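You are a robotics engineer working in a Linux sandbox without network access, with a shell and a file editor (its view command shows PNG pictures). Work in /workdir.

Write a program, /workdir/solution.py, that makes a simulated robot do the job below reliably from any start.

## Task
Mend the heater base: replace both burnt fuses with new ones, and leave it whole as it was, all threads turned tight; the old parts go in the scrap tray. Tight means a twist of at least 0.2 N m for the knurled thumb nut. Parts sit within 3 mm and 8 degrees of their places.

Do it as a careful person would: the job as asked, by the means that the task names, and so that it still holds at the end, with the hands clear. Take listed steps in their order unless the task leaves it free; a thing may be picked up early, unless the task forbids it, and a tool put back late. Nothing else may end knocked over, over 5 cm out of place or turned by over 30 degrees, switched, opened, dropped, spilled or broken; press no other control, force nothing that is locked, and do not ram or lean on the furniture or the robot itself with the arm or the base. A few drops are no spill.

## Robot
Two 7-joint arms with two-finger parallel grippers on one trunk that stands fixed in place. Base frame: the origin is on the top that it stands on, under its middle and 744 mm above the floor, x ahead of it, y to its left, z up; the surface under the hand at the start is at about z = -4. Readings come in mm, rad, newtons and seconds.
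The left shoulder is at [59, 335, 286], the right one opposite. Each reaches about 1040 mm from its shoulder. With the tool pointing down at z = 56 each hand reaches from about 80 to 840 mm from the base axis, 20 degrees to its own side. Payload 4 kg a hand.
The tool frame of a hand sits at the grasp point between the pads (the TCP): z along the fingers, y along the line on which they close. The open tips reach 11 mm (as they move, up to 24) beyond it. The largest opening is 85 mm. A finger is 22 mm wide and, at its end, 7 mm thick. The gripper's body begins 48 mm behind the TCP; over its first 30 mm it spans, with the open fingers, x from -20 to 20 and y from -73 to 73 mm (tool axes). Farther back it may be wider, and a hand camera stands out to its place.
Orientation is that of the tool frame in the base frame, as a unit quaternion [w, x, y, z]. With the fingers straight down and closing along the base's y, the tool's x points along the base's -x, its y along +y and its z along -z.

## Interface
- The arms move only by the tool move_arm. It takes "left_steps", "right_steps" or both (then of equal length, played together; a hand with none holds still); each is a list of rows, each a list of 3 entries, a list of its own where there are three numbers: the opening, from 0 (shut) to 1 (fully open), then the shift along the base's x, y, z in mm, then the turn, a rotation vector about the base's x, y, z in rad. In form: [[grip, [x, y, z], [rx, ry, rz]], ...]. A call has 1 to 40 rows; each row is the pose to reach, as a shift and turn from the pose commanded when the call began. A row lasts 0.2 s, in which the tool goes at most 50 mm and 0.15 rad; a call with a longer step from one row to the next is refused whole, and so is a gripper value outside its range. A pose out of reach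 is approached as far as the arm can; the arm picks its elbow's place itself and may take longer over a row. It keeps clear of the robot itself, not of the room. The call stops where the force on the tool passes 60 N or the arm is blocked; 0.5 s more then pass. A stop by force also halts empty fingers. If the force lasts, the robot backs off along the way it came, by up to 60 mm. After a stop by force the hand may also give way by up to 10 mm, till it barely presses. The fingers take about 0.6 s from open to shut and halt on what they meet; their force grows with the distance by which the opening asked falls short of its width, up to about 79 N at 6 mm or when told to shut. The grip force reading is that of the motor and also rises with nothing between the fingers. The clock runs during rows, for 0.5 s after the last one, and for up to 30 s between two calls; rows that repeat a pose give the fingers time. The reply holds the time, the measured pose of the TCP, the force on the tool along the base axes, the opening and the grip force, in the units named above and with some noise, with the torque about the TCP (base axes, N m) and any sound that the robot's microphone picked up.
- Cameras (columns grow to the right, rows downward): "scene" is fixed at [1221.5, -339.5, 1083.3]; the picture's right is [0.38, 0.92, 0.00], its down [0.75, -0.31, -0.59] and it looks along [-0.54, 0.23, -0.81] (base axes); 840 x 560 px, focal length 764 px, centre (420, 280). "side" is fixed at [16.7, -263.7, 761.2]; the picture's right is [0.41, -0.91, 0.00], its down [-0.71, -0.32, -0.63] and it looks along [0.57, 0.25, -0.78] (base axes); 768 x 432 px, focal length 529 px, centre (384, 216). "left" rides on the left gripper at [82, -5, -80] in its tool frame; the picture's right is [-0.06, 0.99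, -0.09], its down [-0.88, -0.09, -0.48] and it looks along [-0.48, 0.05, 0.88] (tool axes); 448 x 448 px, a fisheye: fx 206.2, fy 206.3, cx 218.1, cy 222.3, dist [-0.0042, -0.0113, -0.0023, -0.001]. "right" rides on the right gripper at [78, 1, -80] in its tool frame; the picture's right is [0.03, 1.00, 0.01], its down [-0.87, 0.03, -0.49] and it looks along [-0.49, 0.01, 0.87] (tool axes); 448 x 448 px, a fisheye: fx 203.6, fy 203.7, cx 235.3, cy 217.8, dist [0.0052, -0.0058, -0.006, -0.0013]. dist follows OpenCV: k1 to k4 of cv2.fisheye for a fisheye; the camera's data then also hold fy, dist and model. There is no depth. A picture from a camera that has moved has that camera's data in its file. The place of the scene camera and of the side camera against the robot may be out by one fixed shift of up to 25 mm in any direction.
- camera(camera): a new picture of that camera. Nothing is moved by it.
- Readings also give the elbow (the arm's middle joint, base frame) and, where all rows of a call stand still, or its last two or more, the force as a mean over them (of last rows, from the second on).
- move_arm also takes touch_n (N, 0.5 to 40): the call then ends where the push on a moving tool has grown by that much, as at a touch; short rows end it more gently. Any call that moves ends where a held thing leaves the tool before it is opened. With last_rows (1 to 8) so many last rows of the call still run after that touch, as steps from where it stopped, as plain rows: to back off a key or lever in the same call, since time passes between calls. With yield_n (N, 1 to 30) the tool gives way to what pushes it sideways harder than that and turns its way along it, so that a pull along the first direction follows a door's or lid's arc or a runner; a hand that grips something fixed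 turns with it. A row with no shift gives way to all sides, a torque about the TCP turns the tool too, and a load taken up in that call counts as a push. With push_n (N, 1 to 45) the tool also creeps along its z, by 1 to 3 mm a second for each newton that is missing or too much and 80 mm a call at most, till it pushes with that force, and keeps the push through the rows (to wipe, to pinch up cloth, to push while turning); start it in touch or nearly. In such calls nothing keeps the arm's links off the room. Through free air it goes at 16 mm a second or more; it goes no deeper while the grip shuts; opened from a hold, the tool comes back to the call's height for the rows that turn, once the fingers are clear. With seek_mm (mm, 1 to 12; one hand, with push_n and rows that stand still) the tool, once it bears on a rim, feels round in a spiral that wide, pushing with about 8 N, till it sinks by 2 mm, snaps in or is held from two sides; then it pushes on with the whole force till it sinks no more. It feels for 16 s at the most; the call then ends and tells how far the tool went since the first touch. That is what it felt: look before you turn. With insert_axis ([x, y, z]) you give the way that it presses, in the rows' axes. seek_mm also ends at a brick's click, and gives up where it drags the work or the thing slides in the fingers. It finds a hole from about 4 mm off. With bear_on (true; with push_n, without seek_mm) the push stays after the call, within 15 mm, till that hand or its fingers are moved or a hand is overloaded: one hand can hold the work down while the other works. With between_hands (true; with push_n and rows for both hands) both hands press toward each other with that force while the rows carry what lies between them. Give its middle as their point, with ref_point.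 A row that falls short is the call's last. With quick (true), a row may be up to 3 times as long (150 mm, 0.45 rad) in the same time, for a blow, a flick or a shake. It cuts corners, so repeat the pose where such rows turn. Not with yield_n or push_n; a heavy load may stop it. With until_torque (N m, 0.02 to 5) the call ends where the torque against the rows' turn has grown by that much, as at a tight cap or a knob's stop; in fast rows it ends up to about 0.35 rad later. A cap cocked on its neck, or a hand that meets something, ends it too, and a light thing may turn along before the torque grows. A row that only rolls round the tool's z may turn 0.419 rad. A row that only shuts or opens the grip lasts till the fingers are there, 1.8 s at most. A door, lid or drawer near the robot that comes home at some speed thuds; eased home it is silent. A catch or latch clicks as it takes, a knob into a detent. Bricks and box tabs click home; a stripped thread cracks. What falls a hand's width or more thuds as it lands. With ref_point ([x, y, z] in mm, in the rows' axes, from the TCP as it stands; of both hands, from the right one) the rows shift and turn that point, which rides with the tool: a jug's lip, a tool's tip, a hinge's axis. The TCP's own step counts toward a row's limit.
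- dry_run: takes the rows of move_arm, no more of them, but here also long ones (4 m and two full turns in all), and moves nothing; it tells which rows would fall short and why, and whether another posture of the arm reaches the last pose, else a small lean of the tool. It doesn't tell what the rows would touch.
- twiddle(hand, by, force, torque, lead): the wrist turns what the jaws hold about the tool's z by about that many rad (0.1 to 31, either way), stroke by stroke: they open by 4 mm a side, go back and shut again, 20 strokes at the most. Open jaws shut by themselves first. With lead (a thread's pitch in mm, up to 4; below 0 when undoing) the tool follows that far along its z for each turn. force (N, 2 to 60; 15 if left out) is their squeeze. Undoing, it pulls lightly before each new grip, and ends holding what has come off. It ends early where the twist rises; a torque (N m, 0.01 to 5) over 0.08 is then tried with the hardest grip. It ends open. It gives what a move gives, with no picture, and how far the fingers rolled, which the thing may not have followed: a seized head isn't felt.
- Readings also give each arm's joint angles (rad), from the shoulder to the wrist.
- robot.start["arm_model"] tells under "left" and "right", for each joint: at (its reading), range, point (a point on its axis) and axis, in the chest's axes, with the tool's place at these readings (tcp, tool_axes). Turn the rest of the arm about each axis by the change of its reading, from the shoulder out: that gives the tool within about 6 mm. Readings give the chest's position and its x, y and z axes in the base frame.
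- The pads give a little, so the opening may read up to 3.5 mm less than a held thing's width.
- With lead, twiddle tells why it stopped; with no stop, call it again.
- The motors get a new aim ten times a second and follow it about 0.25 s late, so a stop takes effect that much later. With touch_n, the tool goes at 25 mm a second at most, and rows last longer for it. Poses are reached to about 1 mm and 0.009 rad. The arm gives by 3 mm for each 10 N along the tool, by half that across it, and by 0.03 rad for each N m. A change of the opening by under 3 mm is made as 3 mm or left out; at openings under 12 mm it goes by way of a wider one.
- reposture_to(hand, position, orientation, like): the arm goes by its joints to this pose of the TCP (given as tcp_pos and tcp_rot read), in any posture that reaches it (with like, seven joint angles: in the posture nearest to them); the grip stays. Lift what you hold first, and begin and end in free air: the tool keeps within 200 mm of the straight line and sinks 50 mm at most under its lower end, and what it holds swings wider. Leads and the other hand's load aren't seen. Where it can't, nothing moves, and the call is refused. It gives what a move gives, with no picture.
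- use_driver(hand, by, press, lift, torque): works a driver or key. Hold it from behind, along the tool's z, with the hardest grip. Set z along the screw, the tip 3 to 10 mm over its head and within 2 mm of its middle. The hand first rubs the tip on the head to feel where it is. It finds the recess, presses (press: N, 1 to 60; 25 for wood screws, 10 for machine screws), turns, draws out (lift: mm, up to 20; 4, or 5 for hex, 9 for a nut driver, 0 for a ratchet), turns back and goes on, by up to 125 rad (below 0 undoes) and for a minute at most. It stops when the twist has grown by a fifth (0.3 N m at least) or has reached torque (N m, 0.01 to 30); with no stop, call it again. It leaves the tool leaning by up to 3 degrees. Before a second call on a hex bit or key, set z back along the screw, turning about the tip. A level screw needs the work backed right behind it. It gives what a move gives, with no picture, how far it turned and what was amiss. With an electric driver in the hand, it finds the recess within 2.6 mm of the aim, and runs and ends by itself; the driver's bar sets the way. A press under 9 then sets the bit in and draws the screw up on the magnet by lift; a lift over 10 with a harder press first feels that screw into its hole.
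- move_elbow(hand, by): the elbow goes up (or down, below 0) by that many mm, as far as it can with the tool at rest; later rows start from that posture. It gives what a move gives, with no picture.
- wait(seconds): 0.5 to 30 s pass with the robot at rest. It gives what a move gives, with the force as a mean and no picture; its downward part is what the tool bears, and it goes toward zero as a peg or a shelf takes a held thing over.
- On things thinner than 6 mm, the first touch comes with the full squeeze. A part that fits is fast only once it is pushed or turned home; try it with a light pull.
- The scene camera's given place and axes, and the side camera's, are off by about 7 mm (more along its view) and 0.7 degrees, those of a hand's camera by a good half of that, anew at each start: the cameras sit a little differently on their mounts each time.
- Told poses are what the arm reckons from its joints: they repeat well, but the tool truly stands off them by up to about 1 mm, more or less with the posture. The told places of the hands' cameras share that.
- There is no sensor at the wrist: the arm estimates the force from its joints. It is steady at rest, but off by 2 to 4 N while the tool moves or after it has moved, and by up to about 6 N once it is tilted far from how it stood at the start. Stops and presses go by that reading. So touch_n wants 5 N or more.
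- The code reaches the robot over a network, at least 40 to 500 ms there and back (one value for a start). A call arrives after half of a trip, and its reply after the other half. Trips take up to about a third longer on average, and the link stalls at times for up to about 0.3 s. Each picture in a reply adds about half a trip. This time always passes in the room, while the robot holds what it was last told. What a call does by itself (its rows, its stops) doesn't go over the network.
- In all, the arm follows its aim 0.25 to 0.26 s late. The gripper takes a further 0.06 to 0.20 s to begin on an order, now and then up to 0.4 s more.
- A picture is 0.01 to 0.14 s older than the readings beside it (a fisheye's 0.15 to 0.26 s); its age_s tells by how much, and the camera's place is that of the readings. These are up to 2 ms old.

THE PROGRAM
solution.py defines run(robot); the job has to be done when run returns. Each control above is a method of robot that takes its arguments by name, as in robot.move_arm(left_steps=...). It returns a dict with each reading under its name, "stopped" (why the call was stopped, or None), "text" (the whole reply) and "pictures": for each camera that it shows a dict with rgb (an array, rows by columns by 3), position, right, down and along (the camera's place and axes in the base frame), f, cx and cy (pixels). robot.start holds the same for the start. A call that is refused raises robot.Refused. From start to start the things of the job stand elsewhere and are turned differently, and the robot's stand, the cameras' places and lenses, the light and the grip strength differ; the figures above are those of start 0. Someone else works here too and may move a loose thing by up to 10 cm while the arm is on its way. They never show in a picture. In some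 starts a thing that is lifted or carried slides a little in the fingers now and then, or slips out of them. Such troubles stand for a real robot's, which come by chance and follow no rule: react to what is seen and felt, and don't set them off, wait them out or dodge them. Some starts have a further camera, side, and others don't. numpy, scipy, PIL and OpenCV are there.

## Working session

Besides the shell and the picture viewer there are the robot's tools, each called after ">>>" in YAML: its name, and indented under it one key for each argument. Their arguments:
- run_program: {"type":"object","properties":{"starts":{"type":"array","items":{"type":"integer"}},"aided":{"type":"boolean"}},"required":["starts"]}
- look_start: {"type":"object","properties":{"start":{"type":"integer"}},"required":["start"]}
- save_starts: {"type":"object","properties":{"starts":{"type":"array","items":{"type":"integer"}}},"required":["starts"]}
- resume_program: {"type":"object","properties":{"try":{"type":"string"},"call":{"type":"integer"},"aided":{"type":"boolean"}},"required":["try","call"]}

Start 0 reads:
t: 0.0
left_tcp_pos: [513.6, 178.8, 268.8]
left_tcp_rot: [0.0, 0.0, 1.0, 0.0]
left_ft_force: [0.0, 0.0, 0.0]
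left_moment: [0.0, 0.0, 0.0]
left_grip_width: 85.3
left_finger_force: 0.1
left_joint angles: [-0.182, 0.571, -0.853, 1.405, 0.429, 1.356, 2.459]
left_elbow: [278.1, 378.0, 642.0]
right_tcp_pos: [420.6, -187.3, 319.6]
right_tcp_rot: [0.001, 0.0, 1.0, 0.0]
right_ft_force: [0.0, 0.0, 0.0]
right_moment: [0.0, 0.0, 0.0]
right_grip_width: 85.3
right_finger_force: 0.1
right_joint angles: [-0.178, 0.262, -0.714, 1.583, 0.175, 1.36, 2.585]
right_elbow: [162.1, -354.9, 693.0]
chest position: [0.3, 0.0, 285.9]
chest axes: [[1.0, 0.0, 0.0], [0.0, 1.0, 0.0], [0.0, 0.0, 1.0]]
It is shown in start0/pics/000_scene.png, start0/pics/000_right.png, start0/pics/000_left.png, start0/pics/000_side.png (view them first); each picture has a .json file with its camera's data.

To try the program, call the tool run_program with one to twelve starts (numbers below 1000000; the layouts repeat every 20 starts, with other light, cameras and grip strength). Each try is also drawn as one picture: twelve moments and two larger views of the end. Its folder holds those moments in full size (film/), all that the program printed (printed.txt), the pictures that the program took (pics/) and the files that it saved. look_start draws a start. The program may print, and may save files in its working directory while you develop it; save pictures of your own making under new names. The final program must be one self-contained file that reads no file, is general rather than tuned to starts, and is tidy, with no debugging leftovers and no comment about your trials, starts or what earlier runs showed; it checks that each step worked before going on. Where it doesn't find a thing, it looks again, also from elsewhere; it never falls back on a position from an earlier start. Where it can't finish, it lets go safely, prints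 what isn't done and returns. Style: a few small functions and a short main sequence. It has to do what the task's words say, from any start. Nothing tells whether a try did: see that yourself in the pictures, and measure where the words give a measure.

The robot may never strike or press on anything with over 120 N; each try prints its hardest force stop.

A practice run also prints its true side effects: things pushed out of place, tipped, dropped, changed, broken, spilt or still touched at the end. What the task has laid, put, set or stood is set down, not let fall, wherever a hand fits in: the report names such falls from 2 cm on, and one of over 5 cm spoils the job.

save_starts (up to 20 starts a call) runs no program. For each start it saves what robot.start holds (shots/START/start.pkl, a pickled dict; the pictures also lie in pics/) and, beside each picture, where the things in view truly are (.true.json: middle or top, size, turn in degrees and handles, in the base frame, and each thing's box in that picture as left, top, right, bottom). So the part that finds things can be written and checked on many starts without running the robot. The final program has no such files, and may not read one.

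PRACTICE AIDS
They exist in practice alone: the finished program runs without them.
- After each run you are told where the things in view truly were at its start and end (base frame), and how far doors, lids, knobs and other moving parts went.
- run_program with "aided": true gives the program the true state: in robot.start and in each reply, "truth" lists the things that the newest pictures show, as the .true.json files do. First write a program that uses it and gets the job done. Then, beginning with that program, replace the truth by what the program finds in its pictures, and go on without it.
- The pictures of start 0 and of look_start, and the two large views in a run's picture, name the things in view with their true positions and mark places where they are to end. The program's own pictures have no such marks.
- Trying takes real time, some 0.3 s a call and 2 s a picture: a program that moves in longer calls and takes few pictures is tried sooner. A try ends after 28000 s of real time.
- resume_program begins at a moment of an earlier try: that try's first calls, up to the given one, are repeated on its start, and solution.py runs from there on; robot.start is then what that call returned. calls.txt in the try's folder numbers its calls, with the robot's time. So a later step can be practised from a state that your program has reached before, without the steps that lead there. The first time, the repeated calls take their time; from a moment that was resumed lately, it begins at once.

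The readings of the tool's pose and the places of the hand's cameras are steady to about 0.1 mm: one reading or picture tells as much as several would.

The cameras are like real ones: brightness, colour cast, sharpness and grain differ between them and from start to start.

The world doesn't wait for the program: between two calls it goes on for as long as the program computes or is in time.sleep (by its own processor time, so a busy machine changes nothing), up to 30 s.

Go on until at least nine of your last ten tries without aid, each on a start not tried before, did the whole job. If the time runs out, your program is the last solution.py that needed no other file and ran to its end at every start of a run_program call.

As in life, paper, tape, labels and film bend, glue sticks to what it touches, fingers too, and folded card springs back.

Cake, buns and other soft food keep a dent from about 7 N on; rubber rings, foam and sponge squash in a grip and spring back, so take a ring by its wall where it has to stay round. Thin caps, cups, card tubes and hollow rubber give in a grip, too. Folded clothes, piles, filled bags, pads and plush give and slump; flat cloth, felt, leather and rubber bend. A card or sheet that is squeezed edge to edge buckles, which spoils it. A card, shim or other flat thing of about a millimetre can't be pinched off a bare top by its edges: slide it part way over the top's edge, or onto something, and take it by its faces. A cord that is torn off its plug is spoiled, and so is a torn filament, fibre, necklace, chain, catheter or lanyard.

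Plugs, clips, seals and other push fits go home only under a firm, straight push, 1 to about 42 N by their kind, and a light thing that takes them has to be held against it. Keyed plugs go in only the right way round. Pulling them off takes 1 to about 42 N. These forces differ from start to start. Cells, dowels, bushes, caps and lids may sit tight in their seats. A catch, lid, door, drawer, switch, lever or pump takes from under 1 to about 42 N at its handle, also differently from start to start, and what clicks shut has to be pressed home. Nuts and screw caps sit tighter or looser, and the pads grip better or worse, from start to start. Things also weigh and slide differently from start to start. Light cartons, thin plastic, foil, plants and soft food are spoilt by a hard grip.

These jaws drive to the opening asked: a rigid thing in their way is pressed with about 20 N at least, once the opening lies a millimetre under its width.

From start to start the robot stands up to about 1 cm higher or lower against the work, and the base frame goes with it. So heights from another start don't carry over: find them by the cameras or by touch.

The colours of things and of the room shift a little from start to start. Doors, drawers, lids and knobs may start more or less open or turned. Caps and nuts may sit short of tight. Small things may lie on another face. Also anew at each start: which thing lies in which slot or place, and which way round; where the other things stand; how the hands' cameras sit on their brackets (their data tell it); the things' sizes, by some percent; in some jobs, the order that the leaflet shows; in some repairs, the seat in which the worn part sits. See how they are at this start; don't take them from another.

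```bash
cd /workdir && ls -laR . | head -50 && cat start0/pics/*.json; nproc; python3 -V; free -g
```

```text
.:
total 16
drwxr-xr-x  4 agent agent 4096 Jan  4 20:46 .
drwxr-xr-x 22 root  root  4096 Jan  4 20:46 ..
drwxr-xr-x  2 agent agent 4096 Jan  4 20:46 pics
drwxr-xr-x  3 agent agent 4096 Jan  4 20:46 start0

./pics:
total 8
drwxr-xr-x 2 agent agent 4096 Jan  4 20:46 .
drwxr-xr-x 4 agent agent 4096 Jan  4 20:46 ..

./start0:
total 12
drwxr-xr-x 3 agent agent 4096 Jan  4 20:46 .
drwxr-xr-x 4 agent agent 4096 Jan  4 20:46 ..
drwxr-xr-x 2 agent agent 4096 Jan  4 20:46 pics

./start0/pics:
total 1808
drwxr-xr-x 2 agent agent   4096 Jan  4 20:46 .
drwxr-xr-x 3 agent agent   4096 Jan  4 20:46 ..
-rw-r--r-- 1 agent agent    273 Jan  1  1970 000_left.json
-rw-r--r-- 1 agent agent 292386 Jan  1  1970 000_left.png
-rw-r--r-- 1 agent agent    273 Jan  1  1970 000_right.json
-rw-r--r-- 1 agent agent 236594 Jan  1  1970 000_right.png
-rw-r--r-- 1 agent agent    197 Jan  1  1970 000_scene.json
-rw-r--r-- 1 agent agent 749309 Jan  1  1970 000_scene.png
-rw-r--r-- 1 agent agent    195 Jan  1  1970 000_side.json
-rw-r--r-- 1 agent agent 543802 Jan  1  1970 000_side.png
{"position": [431.4, 172.8, 348.3], "right": [0.0554, 0.9948, 0.0854], "down": [0.8748, -0.0896, 0.4761], "along": [0.4814, 0.0483, -0.8752], "f": 206.2, "cx": 218.1, "cy": 222.3, "fy": 206.3, "dist": [-0.0042, -0.0113, -0.0023, -0.001], "model": "fisheye", "age_s": 0.176}{"position": [342.8, -187.2, 398.4], "right": [-0.0262, 0.9996, -0.0075], "down": [0.8724, 0.0266, 0.4881], "along": [0.4881, 0.0061, -0.8728], "f": 203.6, "cx": 235.3, "cy": 217.8, "fy": 203.7, "dist": [0.0052, -0.0058, -0.006, -0.0013], "model": "fisheye", "age_s": 0.22}{"position": [1221.5, -339.5, 1083.3], "right": [0.3838, 0.9234, 0.0], "down":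 [0.7467, -0.3103, -0.5883], "along": [-0.5432, 0.2258, -0.8087], "f": 763.6, "cx": 420.0, "cy": 280.0, "age_s": 0.018}{"position": [16.7, -263.7, 761.2], "right": [0.4062, -0.9138, 0.0], "down": [-0.7114, -0.3162, -0.6276], "along": [0.5735, 0.2549, -0.7785], "f": 529.4, "cx": 384.0, "cy": 216.0, "age_s": 0.031}2
Python 3.13.15
               total        used        free      shared  buff/cache   available
Mem:               3           0           3           0           0           3
Swap:              0           0           0
```

View /workdir/start0/pics/000_scene.png

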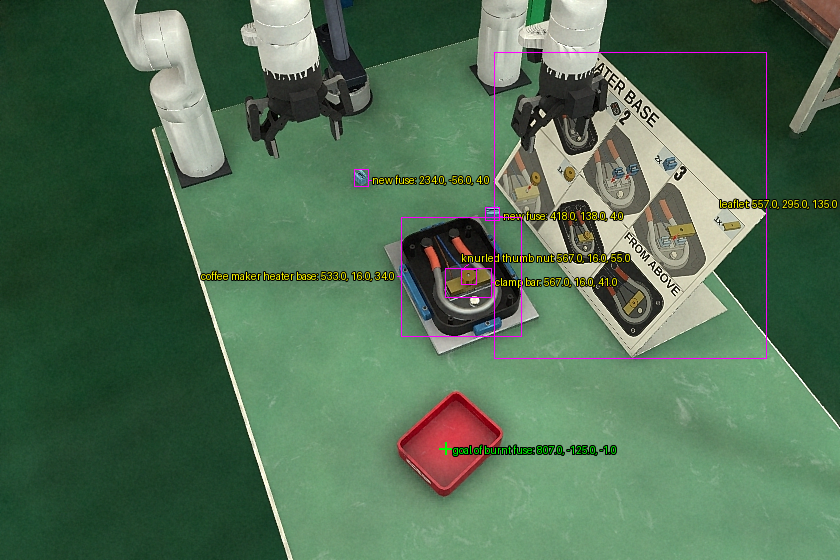

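View /workdir/start0/pics/000_right.png

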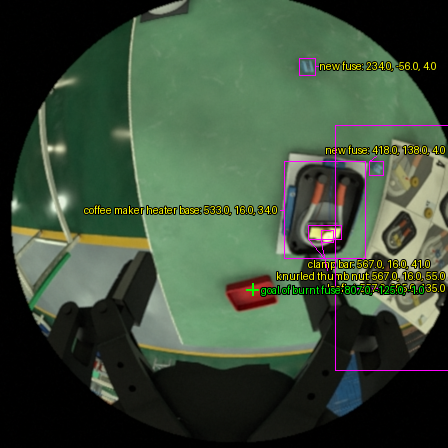

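View /workdir/start0/pics/000_left.png

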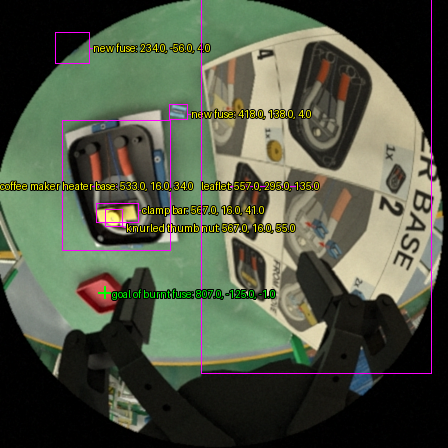

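View /workdir/start0/pics/000_side.png

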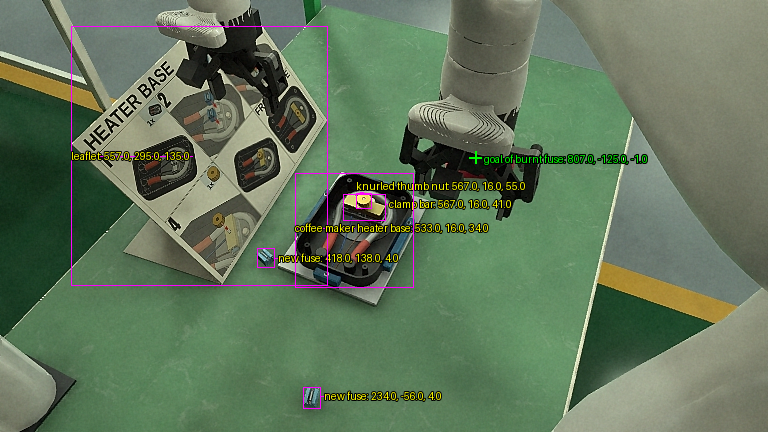

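>>> save_starts:
  starts: [0,1,2,3,4,5,6,7,8,9,10,11,12,13,14,15,16,17,18,19]

```text
shots/0: start.pkl, pics/000_scene.true.json, pics/000_right.true.json, pics/000_left.true.json, pics/000_side.true.json
shots/1: start.pkl, pics/000_scene.true.json, pics/000_right.true.json, pics/000_left.true.json, pics/000_side.true.json
shots/2: start.pkl, pics/000_scene.true.json, pics/000_right.true.json, pics/000_left.true.json, pics/000_side.true.json
shots/3: start.pkl, pics/000_scene.true.json, pics/000_right.true.json, pics/000_left.true.json, pics/000_side.true.json
shots/4: start.pkl, pics/000_scene.true.json, pics/000_right.true.json, pics/000_left.true.json, pics/000_side.true.json
shots/5: start.pkl, pics/000_scene.true.json, pics/000_right.true.json, pics/000_left.true.json, pics/000_side.true.json
shots/6: start.pkl, pics/000_scene.true.json, pics/000_right.true.json, pics/000_left.true.json, pics/000_side.true.json
shots/7: start.pkl, pics/000_scene.true.json, pics/000_right.true.json, pics/000_left.true.json, pics/000_side.true.json
shots/8: start.pkl, pics/000_scene.true.json, pics/000_right.true.json, pics/000_left.true.json, pics/000_side.true.json
shots/9: start.pkl, pics/000_scene.true.json, pics/000_right.true.json, pics/000_left.true.json, pics/000_side.true.json
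shots/10: start.pkl, pics/000_scene.true.json, pics/000_right.true.json, pics/000_left.true.json, pics/000_side.true.json
shots/11: start.pkl, pics/000_scene.true.json, pics/000_right.true.json, pics/000_left.true.json, pics/000_side.true.json
shots/12: start.pkl, pics/000_scene.true.json, pics/000_right.true.json, pics/000_left.true.json, pics/000_side.true.json
shots/13: start.pkl, pics/000_scene.true.json, pics/000_right.true.json, pics/000_left.true.json, pics/000_side.true.json
shots/14: start.pkl, pics/000_scene.true.json, pics/000_right.true.json, pics/000_left.true.json, pics/000_side.true.json
shots/15: start.pkl, pics/000_scene.true.json, pics/000_right.true.json, pics/000_left.true.json, pics/000_side.true.json
shots/16: start.pkl, pics/000_scene.true.json, pics/000_right.true.json, pics/000_left.true.json, pics/000_side.true.json
shots/17: start.pkl, pics/000_scene.true.json, pics/000_right.true.json, pics/000_left.true.json, pics/000_side.true.json
shots/18: start.pkl, pics/000_scene.true.json, pics/000_right.true.json, pics/000_left.true.json, pics/000_side.true.json
shots/19: start.pkl, pics/000_scene.true.json, pics/000_right.true.json, pics/000_left.true.json, pics/000_side.true.json
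```

```bash
cd /workdir && ls -R shots | head -40; ls pics | head
```

```text
shots:
0
1
10
11
12
13
14
15
16
17
18
19
2
3
4
5
6
7
8
9

shots/0:
pics
start.pkl

shots/0/pics:
000_left.json
000_left.png
000_left.true.json
000_right.json
000_right.png
000_right.true.json
000_scene.json
000_scene.png
000_scene.true.json
000_side.json
000_side.png
000_side.true.json
```

```bash
cd /workdir && cat shots/0/pics/000_scene.true.json; echo; python3 -c "
import pickle,pprint
d=pickle.load(open('shots/0/start.pkl','rb'))
for k,v in d.items():
    if k=='pictures':
        for c,p in v.items(): print(c,{a:(b if a!='rgb' else b.shape) for a,b in p.items()})
    else: print(k,repr(v))
"; pip list 2>/dev/null
```

```text
{"time_s": 0.0, "things": [{"name": "clamp bar", "centre": [567.0, 16.0, 41.0], "size": [24.0, 73.0, 12.0], "yaw": 0.0, "tilt": 0, "foot_top_z": [35.0, 47.0], "box": [445, 268, 491, 297]}, {"name": "new fuse", "centre": [234.0, -56.0, 4.0], "size": [17.0, 23.0, 17.0], "yaw": 105.0, "tilt": 0, "foot_top_z": [-4.0, 13.0], "box": [354, 169, 368, 186]}, {"name": "new fuse", "centre": [418.0, 138.0, 4.0], "size": [17.0, 23.0, 17.0], "yaw": 160.0, "tilt": 0, "foot_top_z": [-4.0, 13.0], "box": [485, 207, 499, 220]}, {"name": "knurled thumb nut", "centre": [567.0, 16.0, 55.0], "size": [26.0, 25.0, 14.0], "yaw": -109.0, "tilt": 0, "foot_top_z": [48.0, 62.0], "box": [461, 269, 476, 284]}, {"name": "scrap tray", "top": [807.0, -125.0, -1.0], "size": [92.0, 119.0], "yaw": 21.0}, {"name": "leaflet", "centre": [557.0, 295.0, 135.0], "size": [442.0, 203.0, 279.0], "yaw": 4.0, "tilt": 0, "foot_top_z": [-4.0, 275.0], "box": [494, 52, 766, 358]}, {"name": "coffee maker heater base", "centre": [533.0, 16.0, 34.0], "size": [212.0, 154.0, 55.0], "yaw": 0.0, "tilt": 0, "foot_top_z": [7.0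, 62.0], "box": [401, 217, 521, 336]}]}
stopped None
text 't: 0.0\nleft_tcp_pos: [513.6, 178.8, 268.8]\nleft_tcp_rot: [0.0, 0.0, 1.0, 0.0]\nleft_ft_force: [0.0, 0.0, 0.0]\nleft_moment: [0.0, 0.0, 0.0]\nleft_grip_width: 85.3\nleft_finger_force: 0.1\nleft_joint angles: [-0.182, 0.571, -0.853, 1.405, 0.429, 1.356, 2.459]\nleft_elbow: [278.1, 378.0, 642.0]\nright_tcp_pos: [420.6, -187.3, 319.6]\nright_tcp_rot: [0.001, 0.0, 1.0, 0.0]\nright_ft_force: [0.0, 0.0, 0.0]\nright_moment: [0.0, 0.0, 0.0]\nright_grip_width: 85.3\nright_finger_force: 0.1\nright_joint angles: [-0.178, 0.262, -0.714, 1.583, 0.175, 1.36, 2.585]\nright_elbow: [162.1, -354.9, 693.0]\nchest position: [0.3, 0.0, 285.9]\nchest axes: [[1.0, 0.0, 0.0], [0.0, 1.0, 0.0], [0.0, 0.0, 1.0]]'
t 0.0
left_tcp_pos [513.6, 178.8, 268.8]
left_tcp_rot [0.0, 0.0, 1.0, 0.0]
left_ft_force [0.0, 0.0, 0.0]
left_moment [0.0, 0.0, 0.0]
left_grip_width 85.3
left_finger_force 0.1
left_joint angles [-0.182, 0.571, -0.853, 1.405, 0.429, 1.356, 2.459]
left_elbow [278.1, 378.0, 642.0]
right_tcp_pos [420.6, -187.3, 319.6]
right_tcp_rot [0.001, 0.0, 1.0, 0.0]
right_ft_force [0.0, 0.0, 0.0]
right_moment [0.0, 0.0, 0.0]
right_grip_width 85.3
right_finger_force 0.1
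right_joint angles [-0.178, 0.262, -0.714, 1.583, 0.175, 1.36, 2.585]
right_elbow [162.1, -354.9, 693.0]
chest position [0.3, 0.0, 285.9]
chest axes [[1.0, 0.0, 0.0], [0.0, 1.0, 0.0], [0.0, 0.0, 1.0]]
scene {'position': array([1221.5, -339.5, 1083.3]), 'right': array([0.3838, 0.9234, 0.    ]), 'down': array([ 0.7467, -0.3103, -0.5883]), 'along': array([-0.5432,  0.2258, -0.8087]), 'f': 763.6, 'cx': 420.0, 'cy': 280.0, 'age_s': 0.018, 'rgb': (560, 840, 3)}
right {'position': array([ 342.8, -187.2,  398.4]), 'right': array([-0.0262,  0.9996, -0.0075]), 'down': array([0.8724, 0.0266, 0.4881]), 'along': array([ 0.4881,  0.0061, -0.8728]), 'f': 203.6, 'cx': 235.3, 'cy': 217.8, 'fy': 203.7, 'dist': array([ 0.0052, -0.0058, -0.006 , -0.0013]), 'model': 'fisheye', 'age_s': 0.22, 'rgb': (448, 448, 3)}
left {'position': array([431.4, 172.8, 348.3]), 'right': array([0.0554, 0.9948, 0.0854]), 'down': array([ 0.8748, -0.0896,  0.4761]), 'along': array([ 0.4814,  0.0483, -0.8752]), 'f': 206.2, 'cx': 218.1, 'cy': 222.3, 'fy': 206.3, 'dist': array([-0.0042, -0.0113, -0.0023, -0.001 ]), 'model': 'fisheye', 'age_s': 0.176, 'rgb': (448, 448, 3)}
side {'position': array([  16.7, -263.7,  761.2]), 'right': array([ 0.4062, -0.9138,  0.    ]), 'down': array([-0.7114, -0.3162, -0.6276]), 'along': array([ 0.5735,  0.2549, -0.7785]), 'f': 529.4, 'cx': 384.0, 'cy': 216.0, 'age_s': 0.031, 'rgb': (432, 768, 3)}
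arm_model {'left': {'at': [-0.18117, 0.57125, -0.85312, 1.40551, 0.4297, 1.35664, 2.45847], 'range': [[-3.05433, 3.05433], [-2.19911, 2.19911], [-3.05433, 3.05433], [0.03491, 2.53073], [-3.05433, 3.05433], [-2.04204, 2.04204], [-3.05433, 3.05433]], 'point': [[60.0, 330.0, -128.3], [59.0, 335.3, 0.0], [169.8, 362.1, 177.0], [278.4, 377.7, 356.6], [433.3, 244.4, 314.9], [513.5, 178.9, 292.4], [513.4, 178.7, 125.0]], 'axis': [[0.0, 0.0, -1.0], [-0.1802, 0.9836, 0.0], [0.5319, 0.0975, 0.8412], [0.5048, 0.7611, -0.4073], [0.7582, -0.6165, -0.2123], [0.6308, 0.7759, -0.0002], [0.0001, -0.0003, -1.0]], 'slides': [False, False, False, False, False, False, False], 'tcp': [513.4, 178.7, -17.1], 'tool_axes': [[-1.0, -0.0005, -0.0001], [-0.0005, 1.0, -0.0003], [0.0001, -0.0003, -1.0]]}, 'right': {'at': [-0.1775, 0.26145, -0.71332, 1.58336, 0.17436, 1.35979, 2.58571], 'range': [[-3.05433, 3.05433], [-2.19911, 2.19911], [-3.05433, 3.05433], [0.03491, 2.53073], [-3.05433, 3.05433], [-2.04204, 2.04204], [-3.05433, 3.05433]], 'point': [[60.0, -330.0, -128.3], [59.1, -335.3, 0.0], [111.4, -351.2, 203.3], [161.8, -355.3, 407.6], [332.0, -242.4, 365.4], [420.0, -187.6, 343.4], [420.2, -187.4, 175.9]], 'axis': [[0.0, 0.0, 1.0], [0.1765, 0.9843, 0.0], [-0.2544, 0.0456, -0.966], [-0.4886, 0.8559, 0.1691], [-0.8313, -0.5156, 0.2076], [-0.5272, 0.8498, -0.0006], [-0.0019, -0.0005, 1.0]], 'slides': [False, False, False, False, False, False, False], 'tcp': [420.5, -187.3, 33.9], 'tool_axes': [[-1.0, 0.0006, -0.0019], [0.0006, 1.0, 0.0005], [0.0019, 0.0005, -1.0]]}}
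```

```bash
cd /workdir && mkdir -p tmp && python3 -c "
from PIL import Image
for g in range(2):
  for h in range(2):
    ids=[g*10+h*5+i for i in range(5)]
import json
ims=[Image.open(f'shots/{i}/pics/000_scene.png') for i in range(20)]
for g in range(4):
    W=Image.new('RGB',(840*2,560*3))
    for k in range(6):
        i=g*6+k
        if i<20: W.paste(ims[i],(840*(k%2),560*(k//2)))
    W.save(f'tmp/sheet{g}.png')
"
```

```text
(no output)
```

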